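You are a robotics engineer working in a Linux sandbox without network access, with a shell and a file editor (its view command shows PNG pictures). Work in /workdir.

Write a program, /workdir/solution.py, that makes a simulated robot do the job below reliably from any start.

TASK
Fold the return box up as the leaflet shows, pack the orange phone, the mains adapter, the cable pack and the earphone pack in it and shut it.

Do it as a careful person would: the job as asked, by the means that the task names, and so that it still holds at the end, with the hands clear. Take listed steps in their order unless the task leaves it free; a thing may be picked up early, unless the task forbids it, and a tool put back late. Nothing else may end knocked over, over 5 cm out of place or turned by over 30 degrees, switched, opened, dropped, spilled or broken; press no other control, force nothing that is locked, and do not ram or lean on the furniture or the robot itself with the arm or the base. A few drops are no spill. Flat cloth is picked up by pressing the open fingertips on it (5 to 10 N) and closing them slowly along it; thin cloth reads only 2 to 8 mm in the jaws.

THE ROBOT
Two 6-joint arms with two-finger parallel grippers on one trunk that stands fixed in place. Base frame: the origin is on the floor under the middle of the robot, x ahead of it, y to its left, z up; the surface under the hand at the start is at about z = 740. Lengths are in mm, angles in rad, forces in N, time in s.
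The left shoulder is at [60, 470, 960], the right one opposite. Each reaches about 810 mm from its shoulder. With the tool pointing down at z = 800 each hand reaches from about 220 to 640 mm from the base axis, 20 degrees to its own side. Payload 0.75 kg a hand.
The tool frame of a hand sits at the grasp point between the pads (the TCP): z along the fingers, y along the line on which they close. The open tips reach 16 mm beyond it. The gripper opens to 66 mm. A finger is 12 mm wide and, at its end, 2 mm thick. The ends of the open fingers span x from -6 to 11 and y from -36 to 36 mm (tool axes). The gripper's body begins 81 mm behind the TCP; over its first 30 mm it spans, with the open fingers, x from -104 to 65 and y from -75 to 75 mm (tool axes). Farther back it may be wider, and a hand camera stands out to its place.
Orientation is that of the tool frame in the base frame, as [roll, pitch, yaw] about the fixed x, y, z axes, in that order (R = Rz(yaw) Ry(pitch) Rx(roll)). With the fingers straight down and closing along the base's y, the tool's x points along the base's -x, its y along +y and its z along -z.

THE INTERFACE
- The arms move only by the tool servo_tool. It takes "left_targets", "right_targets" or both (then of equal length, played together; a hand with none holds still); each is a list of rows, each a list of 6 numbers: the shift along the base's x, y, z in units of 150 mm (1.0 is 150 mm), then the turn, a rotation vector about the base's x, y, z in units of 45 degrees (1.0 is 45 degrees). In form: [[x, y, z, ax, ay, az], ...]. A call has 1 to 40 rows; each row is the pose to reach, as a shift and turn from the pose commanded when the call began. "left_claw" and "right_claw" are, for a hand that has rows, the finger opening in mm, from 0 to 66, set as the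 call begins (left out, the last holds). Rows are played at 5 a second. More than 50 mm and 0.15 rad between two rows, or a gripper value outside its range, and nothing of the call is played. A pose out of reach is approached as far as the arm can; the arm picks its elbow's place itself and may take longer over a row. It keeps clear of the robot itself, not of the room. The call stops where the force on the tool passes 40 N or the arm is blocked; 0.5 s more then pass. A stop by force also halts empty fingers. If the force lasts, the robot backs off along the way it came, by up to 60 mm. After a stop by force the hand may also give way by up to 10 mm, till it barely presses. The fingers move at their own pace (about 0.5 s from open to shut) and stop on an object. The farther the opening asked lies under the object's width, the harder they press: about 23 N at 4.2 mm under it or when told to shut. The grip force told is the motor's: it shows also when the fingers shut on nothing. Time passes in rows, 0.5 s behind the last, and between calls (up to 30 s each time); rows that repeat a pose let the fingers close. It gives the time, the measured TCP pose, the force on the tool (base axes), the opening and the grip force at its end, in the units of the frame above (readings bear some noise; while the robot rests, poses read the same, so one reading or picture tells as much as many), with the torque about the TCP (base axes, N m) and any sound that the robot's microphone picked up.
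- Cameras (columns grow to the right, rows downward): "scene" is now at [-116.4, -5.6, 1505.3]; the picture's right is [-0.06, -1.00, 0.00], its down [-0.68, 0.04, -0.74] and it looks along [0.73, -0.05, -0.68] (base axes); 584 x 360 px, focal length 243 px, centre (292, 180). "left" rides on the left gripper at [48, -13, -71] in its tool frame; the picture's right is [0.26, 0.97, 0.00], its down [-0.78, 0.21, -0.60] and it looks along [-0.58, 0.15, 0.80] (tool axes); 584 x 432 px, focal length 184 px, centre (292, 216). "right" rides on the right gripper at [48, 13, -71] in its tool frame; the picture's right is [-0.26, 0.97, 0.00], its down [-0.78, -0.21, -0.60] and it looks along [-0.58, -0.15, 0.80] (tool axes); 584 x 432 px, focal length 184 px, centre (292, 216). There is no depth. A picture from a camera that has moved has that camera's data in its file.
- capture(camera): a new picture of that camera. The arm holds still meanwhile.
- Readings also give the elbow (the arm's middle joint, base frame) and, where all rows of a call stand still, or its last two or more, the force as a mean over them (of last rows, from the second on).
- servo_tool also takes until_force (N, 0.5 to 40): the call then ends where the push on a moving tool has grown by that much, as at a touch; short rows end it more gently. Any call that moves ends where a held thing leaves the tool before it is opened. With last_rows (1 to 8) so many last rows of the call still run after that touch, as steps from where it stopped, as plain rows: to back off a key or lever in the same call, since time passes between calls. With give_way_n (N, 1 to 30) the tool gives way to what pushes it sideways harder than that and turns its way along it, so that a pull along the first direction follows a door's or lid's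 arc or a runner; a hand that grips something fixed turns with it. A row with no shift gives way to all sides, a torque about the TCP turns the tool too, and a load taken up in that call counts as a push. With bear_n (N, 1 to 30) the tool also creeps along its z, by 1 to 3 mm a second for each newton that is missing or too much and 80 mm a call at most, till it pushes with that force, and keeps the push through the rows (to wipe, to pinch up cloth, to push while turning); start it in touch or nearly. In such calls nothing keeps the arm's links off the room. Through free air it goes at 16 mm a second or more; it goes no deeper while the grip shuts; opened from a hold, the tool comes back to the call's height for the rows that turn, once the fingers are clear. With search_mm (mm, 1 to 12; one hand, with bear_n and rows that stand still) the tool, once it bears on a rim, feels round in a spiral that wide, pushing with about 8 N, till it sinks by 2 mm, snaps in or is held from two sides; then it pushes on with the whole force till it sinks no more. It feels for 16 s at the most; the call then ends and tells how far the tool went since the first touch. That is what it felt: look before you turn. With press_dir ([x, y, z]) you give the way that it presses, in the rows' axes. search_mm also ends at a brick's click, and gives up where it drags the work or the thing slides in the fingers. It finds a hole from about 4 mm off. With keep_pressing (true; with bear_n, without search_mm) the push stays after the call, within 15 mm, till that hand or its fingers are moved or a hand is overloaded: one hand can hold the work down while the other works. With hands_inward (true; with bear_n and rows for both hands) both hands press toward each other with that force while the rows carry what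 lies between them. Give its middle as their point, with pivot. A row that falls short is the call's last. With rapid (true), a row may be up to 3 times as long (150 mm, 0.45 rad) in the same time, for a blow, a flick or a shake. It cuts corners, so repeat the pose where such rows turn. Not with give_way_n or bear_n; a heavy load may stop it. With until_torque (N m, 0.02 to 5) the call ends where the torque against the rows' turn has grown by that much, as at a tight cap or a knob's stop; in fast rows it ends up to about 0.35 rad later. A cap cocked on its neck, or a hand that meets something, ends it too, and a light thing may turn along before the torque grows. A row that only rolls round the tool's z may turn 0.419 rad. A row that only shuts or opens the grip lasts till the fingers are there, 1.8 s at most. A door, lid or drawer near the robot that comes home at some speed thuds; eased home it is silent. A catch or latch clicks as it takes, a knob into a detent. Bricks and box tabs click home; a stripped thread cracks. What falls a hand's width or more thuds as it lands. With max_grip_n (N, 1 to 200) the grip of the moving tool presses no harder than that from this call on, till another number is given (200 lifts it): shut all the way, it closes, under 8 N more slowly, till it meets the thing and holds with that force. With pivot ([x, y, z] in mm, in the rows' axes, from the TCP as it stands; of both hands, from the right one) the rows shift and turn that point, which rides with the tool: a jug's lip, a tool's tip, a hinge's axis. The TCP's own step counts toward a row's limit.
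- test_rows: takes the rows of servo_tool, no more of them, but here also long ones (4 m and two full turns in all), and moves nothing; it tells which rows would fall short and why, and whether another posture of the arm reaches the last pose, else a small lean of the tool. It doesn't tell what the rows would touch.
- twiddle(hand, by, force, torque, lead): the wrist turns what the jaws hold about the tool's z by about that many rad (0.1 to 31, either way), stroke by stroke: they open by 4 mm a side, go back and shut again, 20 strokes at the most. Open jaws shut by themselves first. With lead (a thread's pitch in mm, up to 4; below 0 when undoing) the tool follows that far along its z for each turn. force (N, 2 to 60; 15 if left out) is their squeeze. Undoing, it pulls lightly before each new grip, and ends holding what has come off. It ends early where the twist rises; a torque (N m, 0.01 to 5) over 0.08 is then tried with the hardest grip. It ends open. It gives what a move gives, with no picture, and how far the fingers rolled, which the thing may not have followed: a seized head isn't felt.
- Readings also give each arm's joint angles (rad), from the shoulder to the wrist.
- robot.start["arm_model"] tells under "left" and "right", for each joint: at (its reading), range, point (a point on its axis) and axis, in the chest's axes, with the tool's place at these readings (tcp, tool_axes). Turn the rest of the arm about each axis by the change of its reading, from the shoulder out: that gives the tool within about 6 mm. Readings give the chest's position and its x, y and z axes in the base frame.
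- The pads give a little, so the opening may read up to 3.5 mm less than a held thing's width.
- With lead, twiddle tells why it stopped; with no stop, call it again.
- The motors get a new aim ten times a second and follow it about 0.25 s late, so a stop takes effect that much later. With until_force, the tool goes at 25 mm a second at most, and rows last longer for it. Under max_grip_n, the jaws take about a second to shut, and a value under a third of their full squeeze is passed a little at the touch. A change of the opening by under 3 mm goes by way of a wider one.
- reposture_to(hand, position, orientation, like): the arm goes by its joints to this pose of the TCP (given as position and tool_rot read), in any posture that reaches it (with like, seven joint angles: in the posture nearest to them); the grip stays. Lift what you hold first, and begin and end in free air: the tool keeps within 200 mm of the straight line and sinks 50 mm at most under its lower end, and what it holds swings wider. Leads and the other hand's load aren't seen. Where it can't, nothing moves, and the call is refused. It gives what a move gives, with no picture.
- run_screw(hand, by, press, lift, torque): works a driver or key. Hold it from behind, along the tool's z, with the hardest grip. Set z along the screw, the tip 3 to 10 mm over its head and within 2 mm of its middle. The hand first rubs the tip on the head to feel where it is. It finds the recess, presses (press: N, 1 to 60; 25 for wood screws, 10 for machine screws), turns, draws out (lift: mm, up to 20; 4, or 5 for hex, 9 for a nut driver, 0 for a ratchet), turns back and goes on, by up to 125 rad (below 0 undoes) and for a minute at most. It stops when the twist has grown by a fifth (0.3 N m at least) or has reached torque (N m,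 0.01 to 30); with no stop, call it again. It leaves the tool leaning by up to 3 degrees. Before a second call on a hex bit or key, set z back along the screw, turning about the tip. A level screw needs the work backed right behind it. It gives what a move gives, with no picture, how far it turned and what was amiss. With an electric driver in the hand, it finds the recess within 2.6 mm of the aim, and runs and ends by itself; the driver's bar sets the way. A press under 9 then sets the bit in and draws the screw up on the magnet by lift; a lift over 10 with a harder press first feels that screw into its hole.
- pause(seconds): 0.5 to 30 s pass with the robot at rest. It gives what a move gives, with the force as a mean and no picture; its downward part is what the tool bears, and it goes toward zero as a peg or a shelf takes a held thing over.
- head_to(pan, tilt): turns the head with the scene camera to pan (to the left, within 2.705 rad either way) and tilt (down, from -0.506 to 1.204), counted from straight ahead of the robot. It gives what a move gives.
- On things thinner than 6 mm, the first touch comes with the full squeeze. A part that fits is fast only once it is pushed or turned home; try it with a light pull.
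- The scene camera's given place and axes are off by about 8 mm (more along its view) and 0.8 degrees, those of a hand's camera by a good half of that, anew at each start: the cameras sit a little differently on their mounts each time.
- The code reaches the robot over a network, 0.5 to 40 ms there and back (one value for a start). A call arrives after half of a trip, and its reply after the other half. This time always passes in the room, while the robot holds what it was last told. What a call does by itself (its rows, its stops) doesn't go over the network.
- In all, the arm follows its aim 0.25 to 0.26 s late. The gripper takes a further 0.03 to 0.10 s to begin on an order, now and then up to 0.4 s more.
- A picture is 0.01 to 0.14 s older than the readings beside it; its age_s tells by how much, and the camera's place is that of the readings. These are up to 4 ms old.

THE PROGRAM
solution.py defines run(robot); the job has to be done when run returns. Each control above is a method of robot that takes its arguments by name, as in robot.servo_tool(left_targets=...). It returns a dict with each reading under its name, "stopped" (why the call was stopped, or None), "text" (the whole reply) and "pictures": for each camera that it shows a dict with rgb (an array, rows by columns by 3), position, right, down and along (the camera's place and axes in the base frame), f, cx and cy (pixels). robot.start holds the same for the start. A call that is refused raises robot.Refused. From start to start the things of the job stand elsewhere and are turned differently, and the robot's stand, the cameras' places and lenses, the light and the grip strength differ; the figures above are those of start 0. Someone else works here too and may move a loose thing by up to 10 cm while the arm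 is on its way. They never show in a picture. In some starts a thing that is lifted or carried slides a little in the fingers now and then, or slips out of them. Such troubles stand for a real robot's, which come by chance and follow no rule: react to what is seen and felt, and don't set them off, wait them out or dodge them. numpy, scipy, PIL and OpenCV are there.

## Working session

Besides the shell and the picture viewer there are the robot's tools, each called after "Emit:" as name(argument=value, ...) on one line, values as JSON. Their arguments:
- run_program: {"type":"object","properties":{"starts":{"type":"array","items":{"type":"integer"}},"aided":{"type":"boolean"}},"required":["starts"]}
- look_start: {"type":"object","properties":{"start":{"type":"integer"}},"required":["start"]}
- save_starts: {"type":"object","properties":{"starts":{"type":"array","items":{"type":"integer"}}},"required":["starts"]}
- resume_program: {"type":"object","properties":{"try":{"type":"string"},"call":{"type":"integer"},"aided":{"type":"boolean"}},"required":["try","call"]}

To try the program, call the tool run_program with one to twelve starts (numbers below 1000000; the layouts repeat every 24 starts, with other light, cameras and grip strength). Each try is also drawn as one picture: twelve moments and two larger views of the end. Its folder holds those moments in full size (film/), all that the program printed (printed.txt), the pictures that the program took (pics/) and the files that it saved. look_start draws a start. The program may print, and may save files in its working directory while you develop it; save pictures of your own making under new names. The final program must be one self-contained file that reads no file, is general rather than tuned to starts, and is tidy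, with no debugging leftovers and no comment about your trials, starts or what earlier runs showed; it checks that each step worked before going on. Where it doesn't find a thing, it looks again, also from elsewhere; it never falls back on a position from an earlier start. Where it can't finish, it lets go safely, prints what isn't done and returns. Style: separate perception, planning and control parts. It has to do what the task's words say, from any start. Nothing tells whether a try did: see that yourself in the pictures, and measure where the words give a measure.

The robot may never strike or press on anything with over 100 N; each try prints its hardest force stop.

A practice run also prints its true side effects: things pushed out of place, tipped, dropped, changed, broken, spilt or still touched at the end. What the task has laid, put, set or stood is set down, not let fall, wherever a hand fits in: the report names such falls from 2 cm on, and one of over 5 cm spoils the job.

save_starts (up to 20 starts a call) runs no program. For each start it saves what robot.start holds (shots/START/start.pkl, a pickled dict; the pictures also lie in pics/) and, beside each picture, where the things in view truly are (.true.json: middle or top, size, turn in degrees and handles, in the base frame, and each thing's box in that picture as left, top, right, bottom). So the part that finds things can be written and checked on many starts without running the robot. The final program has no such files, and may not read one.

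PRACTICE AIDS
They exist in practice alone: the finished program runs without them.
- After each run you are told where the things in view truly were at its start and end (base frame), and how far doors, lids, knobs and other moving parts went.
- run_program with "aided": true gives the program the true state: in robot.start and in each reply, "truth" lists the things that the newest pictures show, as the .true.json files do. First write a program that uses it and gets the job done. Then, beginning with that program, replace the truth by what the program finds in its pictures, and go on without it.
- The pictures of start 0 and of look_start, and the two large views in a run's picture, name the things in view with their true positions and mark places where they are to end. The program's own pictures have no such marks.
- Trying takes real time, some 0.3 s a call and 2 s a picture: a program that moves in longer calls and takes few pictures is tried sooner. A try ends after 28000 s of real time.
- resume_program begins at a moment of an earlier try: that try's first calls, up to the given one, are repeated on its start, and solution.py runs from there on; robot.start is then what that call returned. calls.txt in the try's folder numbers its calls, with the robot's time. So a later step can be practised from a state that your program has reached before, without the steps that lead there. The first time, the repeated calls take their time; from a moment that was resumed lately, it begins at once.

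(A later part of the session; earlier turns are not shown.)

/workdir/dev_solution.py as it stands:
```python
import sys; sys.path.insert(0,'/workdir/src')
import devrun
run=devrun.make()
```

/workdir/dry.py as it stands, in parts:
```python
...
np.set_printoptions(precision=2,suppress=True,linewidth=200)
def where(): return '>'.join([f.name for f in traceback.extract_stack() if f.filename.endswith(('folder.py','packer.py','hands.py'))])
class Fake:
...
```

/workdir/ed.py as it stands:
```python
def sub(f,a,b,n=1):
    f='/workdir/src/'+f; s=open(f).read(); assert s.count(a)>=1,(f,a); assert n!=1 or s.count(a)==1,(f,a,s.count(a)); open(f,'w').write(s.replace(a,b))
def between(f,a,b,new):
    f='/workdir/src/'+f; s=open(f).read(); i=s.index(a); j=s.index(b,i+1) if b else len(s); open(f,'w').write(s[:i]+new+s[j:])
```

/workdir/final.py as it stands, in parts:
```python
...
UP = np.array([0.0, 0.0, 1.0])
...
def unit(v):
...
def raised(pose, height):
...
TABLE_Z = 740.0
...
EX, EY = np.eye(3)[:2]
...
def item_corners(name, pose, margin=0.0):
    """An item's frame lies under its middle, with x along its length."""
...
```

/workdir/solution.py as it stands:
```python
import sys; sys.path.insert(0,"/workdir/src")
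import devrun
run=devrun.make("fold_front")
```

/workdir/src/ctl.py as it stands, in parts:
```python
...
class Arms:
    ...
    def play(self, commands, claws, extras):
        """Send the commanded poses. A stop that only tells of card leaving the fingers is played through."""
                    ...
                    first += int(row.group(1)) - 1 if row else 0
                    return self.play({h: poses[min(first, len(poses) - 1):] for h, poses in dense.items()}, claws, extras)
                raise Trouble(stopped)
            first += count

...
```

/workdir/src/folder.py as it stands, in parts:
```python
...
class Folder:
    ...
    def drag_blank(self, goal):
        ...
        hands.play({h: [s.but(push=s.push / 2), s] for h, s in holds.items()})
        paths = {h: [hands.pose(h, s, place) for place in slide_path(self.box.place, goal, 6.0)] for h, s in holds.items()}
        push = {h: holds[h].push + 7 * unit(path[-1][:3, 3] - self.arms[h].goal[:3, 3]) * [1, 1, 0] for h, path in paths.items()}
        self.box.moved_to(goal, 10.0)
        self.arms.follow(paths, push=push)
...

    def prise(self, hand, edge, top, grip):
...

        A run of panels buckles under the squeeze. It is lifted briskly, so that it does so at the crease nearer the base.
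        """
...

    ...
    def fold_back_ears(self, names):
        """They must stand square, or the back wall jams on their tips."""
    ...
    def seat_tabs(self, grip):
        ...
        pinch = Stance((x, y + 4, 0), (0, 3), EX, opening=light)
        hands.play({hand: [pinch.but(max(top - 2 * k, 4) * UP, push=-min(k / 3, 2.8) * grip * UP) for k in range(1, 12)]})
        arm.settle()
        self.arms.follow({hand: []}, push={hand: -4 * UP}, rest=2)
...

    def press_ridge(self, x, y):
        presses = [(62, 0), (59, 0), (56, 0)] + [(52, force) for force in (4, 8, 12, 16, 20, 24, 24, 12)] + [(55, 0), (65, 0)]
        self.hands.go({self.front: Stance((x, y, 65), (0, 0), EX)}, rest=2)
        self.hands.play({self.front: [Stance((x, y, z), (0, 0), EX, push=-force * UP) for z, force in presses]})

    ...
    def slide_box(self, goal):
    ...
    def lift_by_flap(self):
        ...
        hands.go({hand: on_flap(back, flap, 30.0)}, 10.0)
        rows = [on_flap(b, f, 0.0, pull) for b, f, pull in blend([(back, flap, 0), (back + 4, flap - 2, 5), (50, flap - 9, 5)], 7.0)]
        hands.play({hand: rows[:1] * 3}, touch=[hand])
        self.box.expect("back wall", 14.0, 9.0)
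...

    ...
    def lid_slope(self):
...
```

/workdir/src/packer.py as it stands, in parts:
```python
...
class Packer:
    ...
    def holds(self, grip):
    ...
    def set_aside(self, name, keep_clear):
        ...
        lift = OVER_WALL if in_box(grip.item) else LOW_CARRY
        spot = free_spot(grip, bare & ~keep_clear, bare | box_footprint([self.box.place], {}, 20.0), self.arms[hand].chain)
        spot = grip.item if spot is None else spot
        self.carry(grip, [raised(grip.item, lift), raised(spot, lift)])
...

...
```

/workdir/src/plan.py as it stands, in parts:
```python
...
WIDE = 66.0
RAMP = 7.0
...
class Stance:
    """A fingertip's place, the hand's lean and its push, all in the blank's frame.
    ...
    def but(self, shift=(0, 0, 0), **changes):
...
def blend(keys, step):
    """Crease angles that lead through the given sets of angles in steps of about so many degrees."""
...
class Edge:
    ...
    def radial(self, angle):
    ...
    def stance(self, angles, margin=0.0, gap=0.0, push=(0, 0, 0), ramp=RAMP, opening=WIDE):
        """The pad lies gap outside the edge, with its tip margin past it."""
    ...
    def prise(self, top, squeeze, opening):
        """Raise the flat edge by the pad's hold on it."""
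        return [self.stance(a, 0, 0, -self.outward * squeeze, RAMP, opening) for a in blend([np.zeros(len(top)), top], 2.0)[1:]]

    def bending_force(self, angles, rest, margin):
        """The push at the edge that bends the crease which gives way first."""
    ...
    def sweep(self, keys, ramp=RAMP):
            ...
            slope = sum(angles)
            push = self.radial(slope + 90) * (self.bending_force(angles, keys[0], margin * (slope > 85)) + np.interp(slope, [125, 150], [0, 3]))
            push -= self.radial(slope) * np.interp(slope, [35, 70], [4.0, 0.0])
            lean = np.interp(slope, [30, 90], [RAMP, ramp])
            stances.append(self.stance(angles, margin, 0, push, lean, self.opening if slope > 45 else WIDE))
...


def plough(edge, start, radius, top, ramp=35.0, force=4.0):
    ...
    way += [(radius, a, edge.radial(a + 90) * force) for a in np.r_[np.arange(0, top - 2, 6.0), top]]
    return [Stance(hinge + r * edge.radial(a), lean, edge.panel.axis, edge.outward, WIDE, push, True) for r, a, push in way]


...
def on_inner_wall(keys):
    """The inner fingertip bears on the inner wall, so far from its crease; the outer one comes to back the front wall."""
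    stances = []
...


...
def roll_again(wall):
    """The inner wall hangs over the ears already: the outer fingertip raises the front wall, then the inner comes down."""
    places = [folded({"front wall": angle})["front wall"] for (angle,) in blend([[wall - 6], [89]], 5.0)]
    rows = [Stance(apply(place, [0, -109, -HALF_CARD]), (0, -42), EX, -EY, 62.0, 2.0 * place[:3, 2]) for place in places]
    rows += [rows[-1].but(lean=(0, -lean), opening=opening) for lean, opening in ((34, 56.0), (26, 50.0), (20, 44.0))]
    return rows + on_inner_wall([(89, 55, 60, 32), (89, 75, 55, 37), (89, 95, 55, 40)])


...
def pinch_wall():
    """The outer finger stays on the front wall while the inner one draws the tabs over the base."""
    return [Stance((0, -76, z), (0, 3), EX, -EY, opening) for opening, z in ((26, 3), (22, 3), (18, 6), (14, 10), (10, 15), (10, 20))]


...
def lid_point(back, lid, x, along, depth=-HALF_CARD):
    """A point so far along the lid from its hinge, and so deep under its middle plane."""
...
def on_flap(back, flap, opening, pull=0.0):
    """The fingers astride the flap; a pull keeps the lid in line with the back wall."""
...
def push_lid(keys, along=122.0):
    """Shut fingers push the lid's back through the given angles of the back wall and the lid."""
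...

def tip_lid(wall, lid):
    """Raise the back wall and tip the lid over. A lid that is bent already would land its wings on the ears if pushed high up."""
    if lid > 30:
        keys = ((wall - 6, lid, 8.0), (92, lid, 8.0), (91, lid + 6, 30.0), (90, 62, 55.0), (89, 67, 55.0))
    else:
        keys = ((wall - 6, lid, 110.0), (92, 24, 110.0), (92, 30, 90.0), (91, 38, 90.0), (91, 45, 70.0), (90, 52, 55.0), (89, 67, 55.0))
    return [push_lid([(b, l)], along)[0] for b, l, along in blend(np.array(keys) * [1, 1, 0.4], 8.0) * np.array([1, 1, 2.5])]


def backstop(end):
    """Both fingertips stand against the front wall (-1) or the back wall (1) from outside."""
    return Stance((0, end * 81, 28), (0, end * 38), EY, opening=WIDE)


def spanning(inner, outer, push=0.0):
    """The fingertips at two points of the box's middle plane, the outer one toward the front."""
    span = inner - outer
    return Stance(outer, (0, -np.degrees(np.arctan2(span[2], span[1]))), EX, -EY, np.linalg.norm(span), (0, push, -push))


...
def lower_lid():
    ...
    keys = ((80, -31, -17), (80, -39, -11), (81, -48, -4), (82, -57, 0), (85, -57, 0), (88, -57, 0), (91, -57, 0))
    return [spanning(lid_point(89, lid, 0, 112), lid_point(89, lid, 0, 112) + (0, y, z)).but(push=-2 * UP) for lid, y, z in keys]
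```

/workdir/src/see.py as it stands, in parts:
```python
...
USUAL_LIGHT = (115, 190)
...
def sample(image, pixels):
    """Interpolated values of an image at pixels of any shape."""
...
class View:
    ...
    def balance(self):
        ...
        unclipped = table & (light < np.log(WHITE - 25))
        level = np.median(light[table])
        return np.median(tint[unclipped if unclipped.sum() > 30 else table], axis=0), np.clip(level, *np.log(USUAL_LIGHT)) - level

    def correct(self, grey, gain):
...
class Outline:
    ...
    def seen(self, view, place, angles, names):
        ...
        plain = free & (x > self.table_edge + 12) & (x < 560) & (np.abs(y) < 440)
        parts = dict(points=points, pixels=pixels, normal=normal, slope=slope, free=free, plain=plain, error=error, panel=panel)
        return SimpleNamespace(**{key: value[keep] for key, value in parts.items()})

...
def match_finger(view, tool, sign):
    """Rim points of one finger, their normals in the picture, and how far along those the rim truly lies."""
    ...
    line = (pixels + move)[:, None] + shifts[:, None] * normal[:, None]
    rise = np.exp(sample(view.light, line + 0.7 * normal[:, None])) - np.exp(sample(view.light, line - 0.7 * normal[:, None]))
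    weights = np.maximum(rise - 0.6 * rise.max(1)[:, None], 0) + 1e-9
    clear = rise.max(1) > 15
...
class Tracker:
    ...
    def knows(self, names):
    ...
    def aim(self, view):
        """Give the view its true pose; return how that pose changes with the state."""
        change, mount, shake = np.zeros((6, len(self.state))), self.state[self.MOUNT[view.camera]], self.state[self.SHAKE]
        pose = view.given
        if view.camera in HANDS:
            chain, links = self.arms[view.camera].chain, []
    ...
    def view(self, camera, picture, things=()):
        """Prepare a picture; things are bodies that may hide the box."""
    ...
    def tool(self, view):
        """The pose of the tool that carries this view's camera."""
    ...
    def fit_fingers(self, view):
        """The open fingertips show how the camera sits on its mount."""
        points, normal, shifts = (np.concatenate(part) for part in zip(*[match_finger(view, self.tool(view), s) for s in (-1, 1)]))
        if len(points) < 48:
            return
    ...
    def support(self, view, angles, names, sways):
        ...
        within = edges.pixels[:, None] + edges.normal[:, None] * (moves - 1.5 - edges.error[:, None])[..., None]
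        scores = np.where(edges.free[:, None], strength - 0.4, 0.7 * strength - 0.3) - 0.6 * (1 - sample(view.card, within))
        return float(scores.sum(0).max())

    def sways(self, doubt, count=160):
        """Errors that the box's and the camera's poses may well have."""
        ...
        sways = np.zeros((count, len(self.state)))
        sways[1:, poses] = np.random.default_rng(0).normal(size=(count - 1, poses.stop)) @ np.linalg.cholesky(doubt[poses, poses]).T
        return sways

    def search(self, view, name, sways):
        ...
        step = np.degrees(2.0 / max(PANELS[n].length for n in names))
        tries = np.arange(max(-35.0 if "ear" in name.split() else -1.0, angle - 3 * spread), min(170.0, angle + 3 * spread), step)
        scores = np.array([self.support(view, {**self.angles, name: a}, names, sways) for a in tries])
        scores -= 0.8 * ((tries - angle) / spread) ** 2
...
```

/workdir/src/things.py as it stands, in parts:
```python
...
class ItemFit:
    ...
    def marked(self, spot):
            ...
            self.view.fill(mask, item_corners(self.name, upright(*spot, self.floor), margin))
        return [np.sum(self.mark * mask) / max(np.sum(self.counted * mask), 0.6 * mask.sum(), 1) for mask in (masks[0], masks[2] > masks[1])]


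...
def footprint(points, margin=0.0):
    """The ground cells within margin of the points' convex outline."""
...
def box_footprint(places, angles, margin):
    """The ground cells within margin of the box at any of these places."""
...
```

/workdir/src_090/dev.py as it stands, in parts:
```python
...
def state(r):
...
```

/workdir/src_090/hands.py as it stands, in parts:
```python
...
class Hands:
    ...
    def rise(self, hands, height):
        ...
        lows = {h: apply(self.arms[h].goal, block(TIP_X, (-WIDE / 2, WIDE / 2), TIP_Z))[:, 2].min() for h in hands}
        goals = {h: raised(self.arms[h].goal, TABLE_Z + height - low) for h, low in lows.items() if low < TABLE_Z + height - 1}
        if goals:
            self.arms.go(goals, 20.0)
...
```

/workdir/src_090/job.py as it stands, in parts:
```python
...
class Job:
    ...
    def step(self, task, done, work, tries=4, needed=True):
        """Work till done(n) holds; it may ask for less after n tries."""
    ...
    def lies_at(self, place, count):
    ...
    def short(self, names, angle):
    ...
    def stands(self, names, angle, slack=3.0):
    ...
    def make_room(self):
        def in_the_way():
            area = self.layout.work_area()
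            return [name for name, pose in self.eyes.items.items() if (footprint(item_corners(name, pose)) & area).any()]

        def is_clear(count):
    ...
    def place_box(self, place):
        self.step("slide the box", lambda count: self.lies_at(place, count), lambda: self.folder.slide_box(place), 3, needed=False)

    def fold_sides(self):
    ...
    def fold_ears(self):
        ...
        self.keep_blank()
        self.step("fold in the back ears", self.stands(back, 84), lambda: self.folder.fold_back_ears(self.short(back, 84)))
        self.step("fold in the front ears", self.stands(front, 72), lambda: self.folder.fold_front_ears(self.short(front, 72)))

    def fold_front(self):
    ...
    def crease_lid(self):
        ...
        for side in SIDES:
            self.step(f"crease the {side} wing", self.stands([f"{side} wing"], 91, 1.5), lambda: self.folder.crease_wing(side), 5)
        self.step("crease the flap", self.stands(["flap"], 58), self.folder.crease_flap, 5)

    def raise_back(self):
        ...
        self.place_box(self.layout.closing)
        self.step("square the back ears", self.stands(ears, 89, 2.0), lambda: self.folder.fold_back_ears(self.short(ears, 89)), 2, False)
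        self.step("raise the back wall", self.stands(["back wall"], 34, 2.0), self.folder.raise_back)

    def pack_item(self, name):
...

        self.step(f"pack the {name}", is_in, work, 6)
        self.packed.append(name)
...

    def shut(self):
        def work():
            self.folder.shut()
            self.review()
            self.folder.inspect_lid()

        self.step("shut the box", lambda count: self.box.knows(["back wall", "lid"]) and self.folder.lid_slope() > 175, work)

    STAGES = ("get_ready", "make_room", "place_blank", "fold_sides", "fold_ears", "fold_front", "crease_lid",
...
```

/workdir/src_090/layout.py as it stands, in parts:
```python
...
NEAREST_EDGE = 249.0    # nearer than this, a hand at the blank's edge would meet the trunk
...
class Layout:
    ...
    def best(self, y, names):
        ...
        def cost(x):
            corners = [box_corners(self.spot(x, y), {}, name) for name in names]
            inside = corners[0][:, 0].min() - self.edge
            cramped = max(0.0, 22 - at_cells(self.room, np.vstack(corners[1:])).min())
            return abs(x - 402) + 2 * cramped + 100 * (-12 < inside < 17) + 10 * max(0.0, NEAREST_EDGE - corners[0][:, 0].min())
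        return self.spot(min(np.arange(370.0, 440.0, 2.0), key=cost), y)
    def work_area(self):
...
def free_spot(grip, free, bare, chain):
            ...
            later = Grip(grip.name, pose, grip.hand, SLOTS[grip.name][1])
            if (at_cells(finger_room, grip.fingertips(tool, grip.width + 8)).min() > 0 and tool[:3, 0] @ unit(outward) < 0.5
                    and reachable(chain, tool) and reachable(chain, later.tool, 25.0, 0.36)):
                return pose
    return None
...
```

```bash
cd /workdir && cp -r src src_097pre && python - <<'E'
from ed import *
sub('see.py','''        level = np.median(light[table])
        return np.median(tint[unclipped if unclipped.sum() > 30 else table], axis=0), np.clip(level, *np.log(USUAL_LIGHT)) - level
''','''        grey, level = np.median(tint[unclipped if unclipped.sum() > 30 else table], axis=0), np.median(light[table])
        return grey, np.clip(level, *np.log(USUAL_LIGHT)) - level
''')
sub('see.py','''slope=slope, free=free, plain=plain, error=error, panel=panel)''','''slope=slope, free=free, plain=plain,
                     error=error, panel=panel)''')
sub('see.py','''    rise = np.exp(sample(view.light, line + 0.7 * normal[:, None])) - np.exp(sample(view.light, line - 0.7 * normal[:, None]))
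''','''    outer, inner = (np.exp(sample(view.light, line + side * normal[:, None])) for side in (0.7, -0.7))
    rise = outer - inner
''')
sub('see.py','''        change, mount, shake = np.zeros((6, len(self.state))), self.state[self.MOUNT[view.camera]], self.state[self.SHAKE]
        pose = view.given
''','''        mount, shake = self.state[self.MOUNT[view.camera]], self.state[self.SHAKE]
        pose, change = view.given, np.zeros((6, len(self.state)))
''')
sub('see.py','''        points, normal, shifts = (np.concatenate(part) for part in zip(*[match_finger(view, self.tool(view), s) for s in (-1, 1)]))
''','''        fingers = [match_finger(view, self.tool(view), sign) for sign in (-1, 1)]
        points, normal, shifts = (np.concatenate(part) for part in zip(*fingers))
''')
sub('see.py','''0.7 * strength - 0.3) - 0.6 * (1 - sample(view.card, within))
''','''0.7 * strength - 0.3)
        scores -= 0.6 * (1 - sample(view.card, within))
''')
sub('see.py','''        sways[1:, poses] = np.random.default_rng(0).normal(size=(count - 1, poses.stop)) @ np.linalg.cholesky(doubt[poses, poses]).T
''','''        draws = np.random.default_rng(0).normal(size=(count - 1, poses.stop))
        sways[1:, poses] = draws @ np.linalg.cholesky(doubt[poses, poses]).T
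''')
sub('see.py','''        tries = np.arange(max(-35.0 if "ear" in name.split() else -1.0, angle - 3 * spread), min(170.0, angle + 3 * spread), step)
''','''        least = -35.0 if "ear" in name.split() else -1.0
        tries = np.arange(max(least, angle - 3 * spread), min(170.0, angle + 3 * spread), step)
''')
sub('things.py','''0.6 * mask.sum(), 1) for mask in (masks[0], masks[2] > masks[1])]''','''0.6 * mask.sum(), 1)
                for mask in (masks[0], masks[2] > masks[1])]''')
sub('plan.py','''        return [self.stance(a, 0, 0, -self.outward * squeeze, RAMP, opening) for a in blend([np.zeros(len(top)), top], 2.0)[1:]]
''','''        way = blend([np.zeros(len(top)), top], 2.0)[1:]
        return [self.stance(angles, 0, 0, -self.outward * squeeze, RAMP, opening) for angles in way]
''')
sub('plan.py','''            push = self.radial(slope + 90) * (self.bending_force(angles, keys[0], margin * (slope > 85)) + np.interp(slope, [125, 150], [0, 3]))
            push -= self.radial(slope) * np.interp(slope, [35, 70], [4.0, 0.0])
''','''            force = self.bending_force(angles, keys[0], margin * (slope > 85)) + np.interp(slope, [125, 150], [0, 3])
            push = self.radial(slope + 90) * force - self.radial(slope) * np.interp(slope, [35, 70], [4.0, 0.0])
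''')
sub('plan.py','''edge.outward, WIDE, push, True) for r, a, push in way]''','''edge.outward, WIDE, push, True)
            for r, a, push in way]''')
sub('plan.py','''"""The inner fingertip bears on the inner wall, so far from its crease; the outer one comes to back the front wall."""''','''"""The inner fingertip bears on the inner wall, so far from its crease; the outer one backs the front wall."""''')
sub('plan.py','''"""The inner wall hangs over the ears already: the outer fingertip raises the front wall, then the inner comes down."""''','''"""With the inner wall over the ears already, the outer fingertip raises the front wall and the inner comes down."""''')
sub('plan.py','''62.0, 2.0 * place[:3, 2]) for place in places]''','''62.0, 2.0 * place[:3, 2])
            for place in places]''')
sub('plan.py','''    return [Stance((0, -76, z), (0, 3), EX, -EY, opening) for opening, z in ((26, 3), (22, 3), (18, 6), (14, 10), (10, 15), (10, 20))]
''','''    keys = ((26, 3), (22, 3), (18, 6), (14, 10), (10, 15), (10, 20))
    return [Stance((0, -76, z), (0, 3), EX, -EY, opening) for opening, z in keys]
''')
between('plan.py','def tip_lid','def backstop','''def tip_lid(wall, lid):
    """Raise the back wall and tip the lid over. Pushed high up, a bent lid would land its wings on the ears."""
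    if lid > 30:
        keys = ((wall - 6, lid, 8), (92, lid, 8), (91, lid + 6, 30), (90, 62, 55), (89, 67, 55))
    else:
        keys = ((wall - 6, lid, 110), (92, 24, 110), (92, 30, 90), (91, 38, 90), (91, 45, 70), (90, 52, 55),
                (89, 67, 55))
    scale = np.array([1, 1, 0.4])
    return [push_lid([(b, l)], along)[0] for b, l, along in blend(keys * scale, 8.0) / scale]


''')
sub('plan.py','''    return Stance(outer, (0, -np.degrees(np.arctan2(span[2], span[1]))), EX, -EY, np.linalg.norm(span), (0, push, -push))
''','''    lean = -np.degrees(np.arctan2(span[2], span[1]))
    return Stance(outer, (0, lean), EX, -EY, np.linalg.norm(span), (0, push, -push))
''')
sub('plan.py','''    return [spanning(lid_point(89, lid, 0, 112), lid_point(89, lid, 0, 112) + (0, y, z)).but(push=-2 * UP) for lid, y, z in keys]''','''    tips = [(lid_point(89, lid, 0, 112), (0, y, z)) for lid, y, z in keys]
    return [spanning(inner, inner + span).but(push=-2 * UP) for inner, span in tips]''')
sub('layout.py','''            inside = corners[0][:, 0].min() - self.edge
''','''            near = corners[0][:, 0].min()
''')
sub('layout.py','''100 * (-12 < inside < 17) + 10 * max(0.0, NEAREST_EDGE - corners[0][:, 0].min())''','''100 * (-12 < near - self.edge < 17) + 10 * max(0.0, NEAREST_EDGE - near)''')
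sub('layout.py','''.min() > 0 and tool[:3, 0] @ unit(outward) < 0.5
''','''.min() > 0
                    and tool[:3, 0] @ unit(outward) < 0.5
''')
sub('ctl.py','''                    return self.play({h: poses[min(first, len(poses) - 1):] for h, poses in dense.items()}, claws, extras)
''','''                    left_over = {h: poses[min(first, len(poses) - 1):] for h, poses in dense.items()}
                    return self.play(left_over, claws, extras)
''')
sub('hands.py','''        goals = {h: raised(self.arms[h].goal, TABLE_Z + height - low) for h, low in lows.items() if low < TABLE_Z + height - 1}
''','''        lifts = {h: TABLE_Z + height - low for h, low in lows.items()}
        goals = {h: raised(self.arms[h].goal, lift) for h, lift in lifts.items() if lift > 1}
''')
sub('folder.py','''        paths = {h: [hands.pose(h, s, place) for place in slide_path(self.box.place, goal, 6.0)] for h, s in holds.items()}
        push = {h: holds[h].push + 7 * unit(path[-1][:3, 3] - self.arms[h].goal[:3, 3]) * [1, 1, 0] for h, path in paths.items()}
''','''        places = slide_path(self.box.place, goal, 6.0)
        paths = {h: [hands.pose(h, s, place) for place in places] for h, s in holds.items()}
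        push = {h: holds[h].push + 7 * unit(paths[h][-1][:3, 3] - self.arms[h].goal[:3, 3]) * [1, 1, 0] for h in holds}
''')
sub('folder.py','It is lifted briskly, so that it does so at the crease nearer the base.','Lifted briskly, it does so at the crease nearer the base.')
sub('folder.py',"""\"\"\"The pinching fingers slide down and drag the tabs into their slots; shut, they then press on the wall's ridge.\"\"\"""","""\"\"\"The pinching fingers slide down and drag the tabs into their slots; shut, they then press on the ridge.\"\"\"""")
sub('folder.py','''        hands.play({hand: [pinch.but(max(top - 2 * k, 4) * UP, push=-min(k / 3, 2.8) * grip * UP) for k in range(1, 12)]})
''','''        rows = [pinch.but(max(top - 2 * k, 4) * UP, push=-min(k / 3, 2.8) * grip * UP) for k in range(1, 12)]
        hands.play({hand: rows})
''')
sub('folder.py','''        presses = [(62, 0), (59, 0), (56, 0)] + [(52, force) for force in (4, 8, 12, 16, 20, 24, 24, 12)] + [(55, 0), (65, 0)]
''','''        presses = [(52, force) for force in (4, 8, 12, 16, 20, 24, 24, 12)]
        presses = [(62, 0), (59, 0), (56, 0), *presses, (55, 0), (65, 0)]
''')
sub('folder.py','''        rows = [on_flap(b, f, 0.0, pull) for b, f, pull in blend([(back, flap, 0), (back + 4, flap - 2, 5), (50, flap - 9, 5)], 7.0)]
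''','''        keys = [(back, flap, 0), (back + 4, flap - 2, 5), (50, flap - 9, 5)]
        rows = [on_flap(b, f, 0.0, pull) for b, f, pull in blend(keys, 7.0)]
''')
sub('packer.py','''        spot = free_spot(grip, bare & ~keep_clear, bare | box_footprint([self.box.place], {}, 20.0), self.arms[hand].chain)
''','''        for_fingers = bare | box_footprint([self.box.place], {}, 20.0)
        spot = free_spot(grip, bare & ~keep_clear, for_fingers, self.arms[hand].chain)
''')
sub('job.py','''            area = self.layout.work_area()
            return [name for name, pose in self.eyes.items.items() if (footprint(item_corners(name, pose)) & area).any()]
''','''            area, items = self.layout.work_area(), self.eyes.items
            return [name for name, pose in items.items() if (footprint(item_corners(name, pose)) & area).any()]
''')
sub('job.py','''self.lies_at(place, count), lambda: self.folder.slide_box(place), 3, needed=False)''','''self.lies_at(place, count),
                  lambda: self.folder.slide_box(place), 3, needed=False)''')
sub('job.py','''self.stands(back, 84), lambda:''','''self.stands(back, 84),
                  lambda:''')
sub('job.py','''self.stands(front, 72), lambda:''','''self.stands(front, 72),
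                  lambda:''')
sub('job.py','''91, 1.5), lambda:''','''91, 1.5),
                      lambda:''')
sub('job.py','''self.stands(ears, 89, 2.0), lambda: self.folder.fold_back_ears(self.short(ears, 89)), 2, False)''','''self.stands(ears, 89, 2.0),
                  lambda: self.folder.fold_back_ears(self.short(ears, 89)), 2, needed=False)''')
sub('job.py','''        self.step("shut the box", lambda count: self.box.knows(["back wall", "lid"]) and self.folder.lid_slope() > 175, work)
''','''        self.step("shut the box", lambda _: self.box.knows(["back wall", "lid"]) and self.folder.lid_slope() > 175, work)
''')
sub('job.py','is_in, work, 6)','is_in, work, 8)')
E
python build.py; awk 'length>120 {print NR": "$0}' final.py; cat dry.py; timeout 500 python dry.py 3 2>&1 | tail -15
```

```text
2524 lines; 1 over 120
2507:         self.step("shut the box", lambda _: self.box.knows(["back wall", "lid"]) and self.folder.lid_slope() > 175, work)
import sys,pickle,runpy,os,json; sys.path.insert(0,'/workdir/src')
from job import *; import ctl, traceback, job as J
from clash import hand_gap
np.set_printoptions(precision=2,suppress=True,linewidth=200)
def where(): return '>'.join([f.name for f in traceback.extract_stack() if f.filename.endswith(('folder.py','packer.py','hands.py'))])
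class Fake:
    class Refused(Exception): pass
    def __init__(s,start):
        s.start=start; s.r=dict(start); s.arm={h:ctl.Arm(start,h) for h in HANDS}; s.n=0; s.w=None
        s.cmd={h:s.arm[h].told for h in HANDS}; s.q={h:s.arm[h].q for h in HANDS}; s.lo={h:[] for h in HANDS}; s.warn={}
    def note(s,kind,v):
        k=(kind,where()); s.warn[k]=min(s.warn.get(k,1e9),v)
    def servo_tool(s,**k):
        s.n+=1; r=dict(s.r); r['stopped']=None; r['heard']='click'
        n=len(k.get('left_targets',k.get('right_targets')))
        for i in sorted(set(list(range(0,n,2))+[n-1])):
            T=[displaced(s.cmd[h],np.array(k[h+'_targets'][i])*ctl.ROW_UNITS) if h+'_targets' in k else s.cmd[h] for h in HANDS]
            w=[k.get(h+'_claw',r[h+'_gripper_width']) for h in HANDS]
            if np.linalg.norm(T[0][:3,3]-T[1][:3,3])<300 and (g:=hand_gap(T[0],w[0],T[1],w[1]))<25: s.note('gap',g)
            for h,P in zip(HANDS,T):
                c=s.arm[h].chain
                if h+'_targets' not in k: continue
                if c.spare_reach(P)<8: s.note('reach '+h,c.spare_reach(P))
                if c.wrist_bend(P)<.2: s.note('bend '+h,c.wrist_bend(P))
        for h in HANDS:
            if h+'_targets' not in k: continue
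            c0=s.cmd[h]; a=s.arm[h]; rows=k[h+'_targets']; assert 1<=len(rows)<=40
            for row in rows:
                s.cmd[h]=displaced(c0,np.array(row)*ctl.ROW_UNITS); s.q[h],_=a.chain.solve(s.cmd[h],s.q[h]); s.lo[h].append(s.q[h])
            q=s.q[h]+a.weight_torques(s.q[h])[0]*np.array([0,2.9,1.5,10,10,0])*1e-3
            P=a.chain.forward(q)[0]; r[h+'_position']=list(P[:3,3]); r[h+'_tool_rot']=list(Rotation.from_matrix(P[:3,:3]).as_euler('xyz')); r[h+'_joint angles']=list(np.insert(q,2,0)); r[h+'_contact_force']=[0,0,23]
            if h+'_claw' in k:
                wh=where(); r[h+'_gripper_width']=k[h+'_claw'] or (9 if 'grip_wall' in wh or 'lock_front' in wh else s.w if 'pick' in wh else 36 if 'prise' in wh else 0)
        s.r=r; return r
    def capture(s,camera): return s.start
    def pause(s,seconds): return s.r
    def head_to(s,**k): return s.r
def dry(n):
    st=pickle.load(open(f'/workdir/shots/{n}/start.pkl','rb')); f=Fake(st); job=Job(f); e=job.eyes; T={}
    for c in('scene','left','right'): T.update({t['name']:t for t in json.load(open(f'/workdir/shots/{n}/pics/000_{c}.true.json'))['things']})
    e.find_blank(); e.read_table()
    e.items={k:upright(*t['centre'][:2],np.radians(t['yaw']+90*(t['size'][1]>t['size'][0])),TABLE_Z) for k,t in T.items() if k in ITEMS}
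    def known(*a):
        for k in CREASES: e.box.expect(k,e.box.angles[k],1.)
        return True
    def see(hand,name): f.w=ITEMS[name][1]; return True
    e.find_blank=e.look=e.find_box=known; e.see_item=see; e.see_held=lambda *a:0.; job.find_loose_items=lambda:None
    ex=e.box.expect; e.box.expect=lambda k,a,s: ex(k,a*(1.6 if 'prise' in where() else 1)+(18 if where().endswith('shut') and s>10 else 0),s)
    put=job.packer.put
    def p(g,pose):
        if pose[2,3]<741: print('  aside',g.name,g.item[:2,3].round(),'->',pose[:2,3].round(),'lean',np.degrees(np.arccos(-g.tool[2,2])).round())
        put(g,pose)
    job.packer.put=p
    try:
        for s in (job.STAGES if len(sys.argv)<5 else ('get_ready','make_room')): getattr(job,s)()
    except Unfinished as x: print('UNFINISHED',x)
    print(n,f.n,'calls edge',round(job.layout.edge),'home',job.layout.home[0,3],'lid',job.layout.lid[0,3],'q5',[np.abs(np.array(f.lo[h])[:,5]).max().round(2) for h in HANDS])
    for k,v in f.warn.items(): print('    ',*k,round(v,2))
for n in sys.argv[1:]: dry(n)
  aside orange phone [356. 212.] -> [410. 316.] lean 8.0
  aside mains adapter [561. 155.] -> [558. 264.] lean 8.0
3 636 calls edge 222 home 400.0 lid 402.0 q5 [np.float64(2.43), np.float64(2.6)]
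     gap fold_side>fold_edge>play 14.16
     gap fold_front>draw_tabs>guide>play 20.34
     gap fold_front>draw_tabs>work>play 21.41
     gap crease_flap>fold_edge>lift_edge>prise>work>play 3.58
     gap crease_flap>fold_edge>lift_edge>prise>nudge 4.55
     gap crease_flap>fold_edge>lift_edge>prise>set_fingers>nudge 4.55
     gap crease_flap>fold_edge>lift_edge>prise>go 14.25
     gap crease_flap>fold_edge>play 15.48
     gap raise_back>work>play 23.55
     gap raise_back>play 23.55
     gap shut>tuck_flap>go 0.98
```

```bash
cd /workdir && python - <<'E'
from ed import *
sub('job.py','''        self.step("shut the box", lambda _: self.box.knows(["back wall", "lid"]) and self.folder.lid_slope() > 175, work)
''','''        self.step("shut the box", is_shut, work)
''')
sub('job.py','''    def shut(self):
''','''    def shut(self):
        def is_shut(_):
            return self.box.knows(["back wall", "lid"]) and self.folder.lid_slope() > 175

''')
E
python build.py && cp final.py solution.py && python -c "import solution"
```

```text
2527 lines; 0 over 120
```

Emit:
run_program(starts=[300,301])

```text
start 300: the program ran to its end; ended at 1042 s after 681 calls; force stops 0; side effects: none; picture: runs/097_start300/film.png
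truly, at the start (base frame, mm): return box middle [412.0, 15.0, 741.0], turned 176.0 degrees; orange phone middle [540.0, 376.0, 748.0], turned 36.0 degrees; return box inside top [412.0, 14.0, 743.0], turned 176.0 degrees; mains adapter middle [314.0, 347.0, 751.0], turned -36.0 degrees; cable pack middle [347.0, -368.0, 750.0], turned 95.0 degrees; earphone pack middle [602.0, -343.0, 749.0], turned -130.0 degrees; return box right front ear middle [296.0, 124.0, 741.0], turned to -0.0 degrees (shut 90.0, open 0.0); return box front wall middle [419.0, 114.0, 741.0], turned to -0.0 degrees (shut 90.0, open 0.0); return box wall top middle [421.0, 142.0, 741.0], turned to -0.0 degrees (shut 90.0, open 0.0); return box right side middle [288.0, 25.0, 741.0], turned to 0.0 degrees (shut 90.0, open 0.0); return box inner wall middle [423.0, 169.0, 741.0], turned to -0.0 degrees (shut 90.0, open 0.0); return box right back ear middle [281.0, -73.0, 741.0], turned to 0.0 degrees (shut 90.0, open 0.0); return box right lid wing middle [284.0, -171.0, 741.0], turned to 0.0 degrees (shut 90.0, open 0.0); return box back wall middle [404.0, -83.0, 741.0], turned to -0.0 degrees (shut 90.0, open 0.0); return box lid middle [397.0, -176.0, 741.0], turned to 0.0 degrees (shut 90.0, open 0.0); return box lid flap middle [391.0, -265.0, 741.0], turned to 0.0 degrees (shut 90.0, open 0.0)
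truly, at the end (base frame, mm): return box middle [373.0, 8.0, 741.0], turned -179.0 degrees; white plug middle [310.0, 463.0, 744.0], turned 0.0 degrees; blue plug middle [400.0, 478.0, 744.0], turned 0.0 degrees; return box wall top middle [372.0, 79.0, 791.0], turned to 80.3 degrees (shut 90.0, open 0.0); return box front wall middle [372.0, 82.0, 766.0], turned to 89.5 degrees (shut 90.0, open 0.0); return box back wall middle [374.0, -68.0, 766.0], turned to 87.5 degrees (shut 90.0, open 0.0); return box inner wall middle [372.0, 75.0, 768.0], turned to 98.7 degrees (shut 90.0, open 0.0); return box lid flap middle [372.0, 70.0, 769.0], turned to 86.7 degrees (shut 90.0, open 0.0)
truly, parts that move: return box right front ear turns from 90 (shut) to 0 (open) degrees: -0 at the start, -27.9 to 145.7 on the way, 89.6 at the end; return box front wall turns from 90 (shut) to 0 (open) degrees: -0 at the start, -0.1 to 90.9 on the way, 89.5 at the end; return box wall top turns from 90 (shut) to 0 (open) degrees: -0 at the start, -0 to 97 on the way, 80.3 at the end; return box right side turns from 90 (shut) to 0 (open) degrees: 0 at the start, 0 to 146.6 on the way, 89.5 at the end; return box inner wall turns from 90 (shut) to 0 (open) degrees: -0 at the start, -0 to 109.4 on the way, 98.7 at the end; return box right back ear turns from 90 (shut) to 0 (open) degrees: 0 at the start, -27.9 to 154.9 on the way, 89.4 at the end; return box right lid wing turns from 90 (shut) to 0 (open) degrees: 0 at the start, 0 to 172 on the way, 100.1 at the end; return box back wall turns from 90 (shut) to 0 (open) degrees: -0 at the start, -0.7 to 90.5 on the way, 87.5 at the end
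The box is folded, packed and shut.

start 301: the program ran to its end; ended at 1220 s after 806 calls; force stops 1, the hardest at 40 N; side effects: none; picture: runs/097_start301/film.png
truly, at the start (base frame, mm): return box middle [395.0, 4.0, 741.0], turned 150.0 degrees; orange phone middle [442.0, 344.0, 748.0], turned -173.0 degrees; return box inside top [394.0, 3.0, 743.0], turned 150.0 degrees; mains adapter middle [312.0, 338.0, 751.0], turned -124.0 degrees; cable pack middle [646.0, -347.0, 750.0], turned -104.0 degrees; earphone pack middle [334.0, -354.0, 749.0], turned -83.0 degrees; return box right front ear middle [339.0, 153.0, 741.0], turned to -0.0 degrees (shut 90.0, open 0.0); return box inner wall middle [473.0, 137.0, 741.0], turned to -0.0 degrees (shut 90.0, open 0.0); return box wall top middle [459.0, 113.0, 741.0], turned to -0.0 degrees (shut 90.0, open 0.0); return box front wall middle [445.0, 89.0, 741.0], turned to -0.0 degrees (shut 90.0, open 0.0); return box back wall middle [345.0, -81.0, 741.0], turned to -0.0 degrees (shut 90.0, open 0.0); return box lid middle [298.0, -162.0, 741.0], turned to -0.0 degrees (shut 90.0, open 0.0); return box right side middle [288.0, 67.0, 741.0], turned to 0.0 degrees (shut 90.0, open 0.0); return box left lid wing middle [394.0, -222.0, 741.0], turned to 0.0 degrees (shut 90.0, open 0.0); return box left back ear middle [452.0, -143.0, 741.0], turned to 0.0 degrees (shut 90.0, open 0.0); return box right lid wing middle [199.0, -107.0, 741.0], turned to 0.0 degrees (shut 90.0, open 0.0)
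truly, at the end (base frame, mm): return box middle [379.0, 2.0, 741.0], turned -179.0 degrees; white plug middle [310.0, 463.0, 744.0], turned 0.0 degrees; blue plug middle [400.0, 478.0, 744.0], turned 0.0 degrees; return box wall top middle [378.0, 73.0, 791.0], turned to 79.6 degrees (shut 90.0, open 0.0); return box front wall middle [377.0, 77.0, 766.0], turned to 89.5 degrees (shut 90.0, open 0.0); return box back wall middle [381.0, -73.0, 766.0], turned to 87.6 degrees (shut 90.0, open 0.0); return box inner wall middle [378.0, 69.0, 768.0], turned to 99.4 degrees (shut 90.0, open 0.0)
truly, parts that move: return box right front ear turns from 90 (shut) to 0 (open) degrees: -0 at the start, -24.5 to 148.5 on the way, 89.6 at the end; return box inner wall turns from 90 (shut) to 0 (open) degrees: -0 at the start, -0 to 109.6 on the way, 99.4 at the end; return box wall top turns from 90 (shut) to 0 (open) degrees: -0 at the start, -0 to 94.9 on the way, 79.6 at the end; return box front wall turns from 90 (shut) to 0 (open) degrees: -0 at the start, -0.1 to 91.2 on the way, 89.5 at the end; return box back wall turns from 90 (shut) to 0 (open) degrees: -0 at the start, -1.6 to 90.5 on the way, 87.6 at the end; return box lid turns from 90 (shut) to 0 (open) degrees: -0 at the start, -0.8 to 94.7 on the way, 94.5 at the end; return box right side turns from 90 (shut) to 0 (open) degrees: 0 at the start, 0 to 145.1 on the way, 89.7 at the end; return box left lid wing turns from 90 (shut) to 0 (open) degrees: 0 at the start, 0 to 172 on the way, 99.5 at the end
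Trouble while trying to lock the front wall: stopped in row 1 (left hand): the force on the tool passed its limit at 40 N (the readings are from after the stop); the commanded pose is now the measured one
The box is folded, packed and shut.
```

View /workdir/runs/097_start301/film.png

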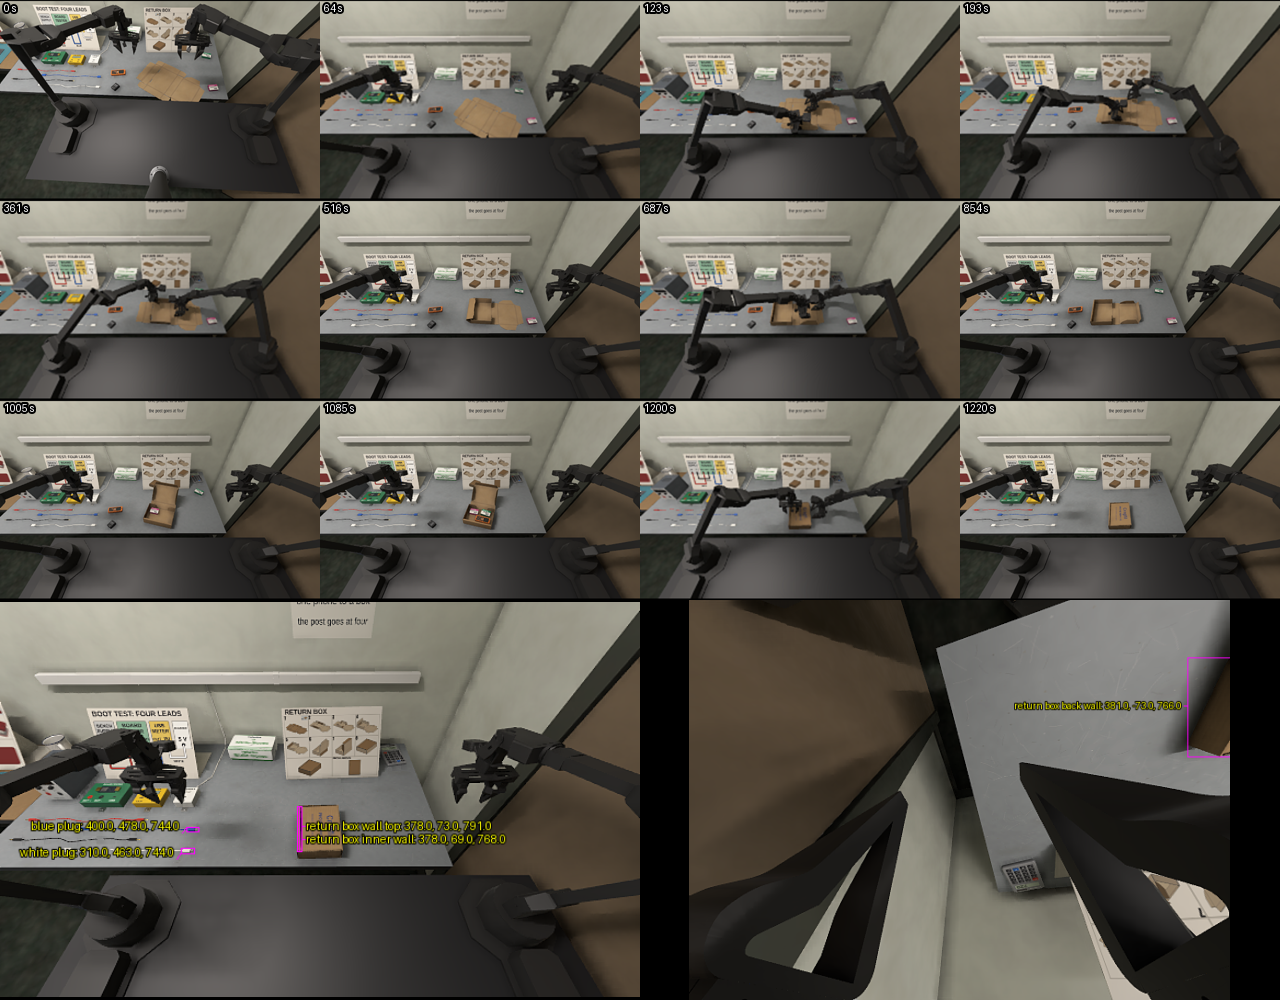

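```bash
cd /workdir && cp final.py fallback_097.py && cp dev_solution.py solution.py && ls runs/097_start301 runs/097_start301/film && df -h /workdir | tail -1
```

```text
runs/097_start301:
calls.txt
film
film.png
pics
printed.txt
solution.py

runs/097_start301/film:
00_0s.png
01_64s.png
02_123s.png
03_193s.png
04_361s.png
05_516s.png
06_687s.png
07_854s.png
08_1005s.png
09_1085s.png
10_1200s.png
11_1220s.png
/dev/vda        252G  9.3G   72G  12% /
```

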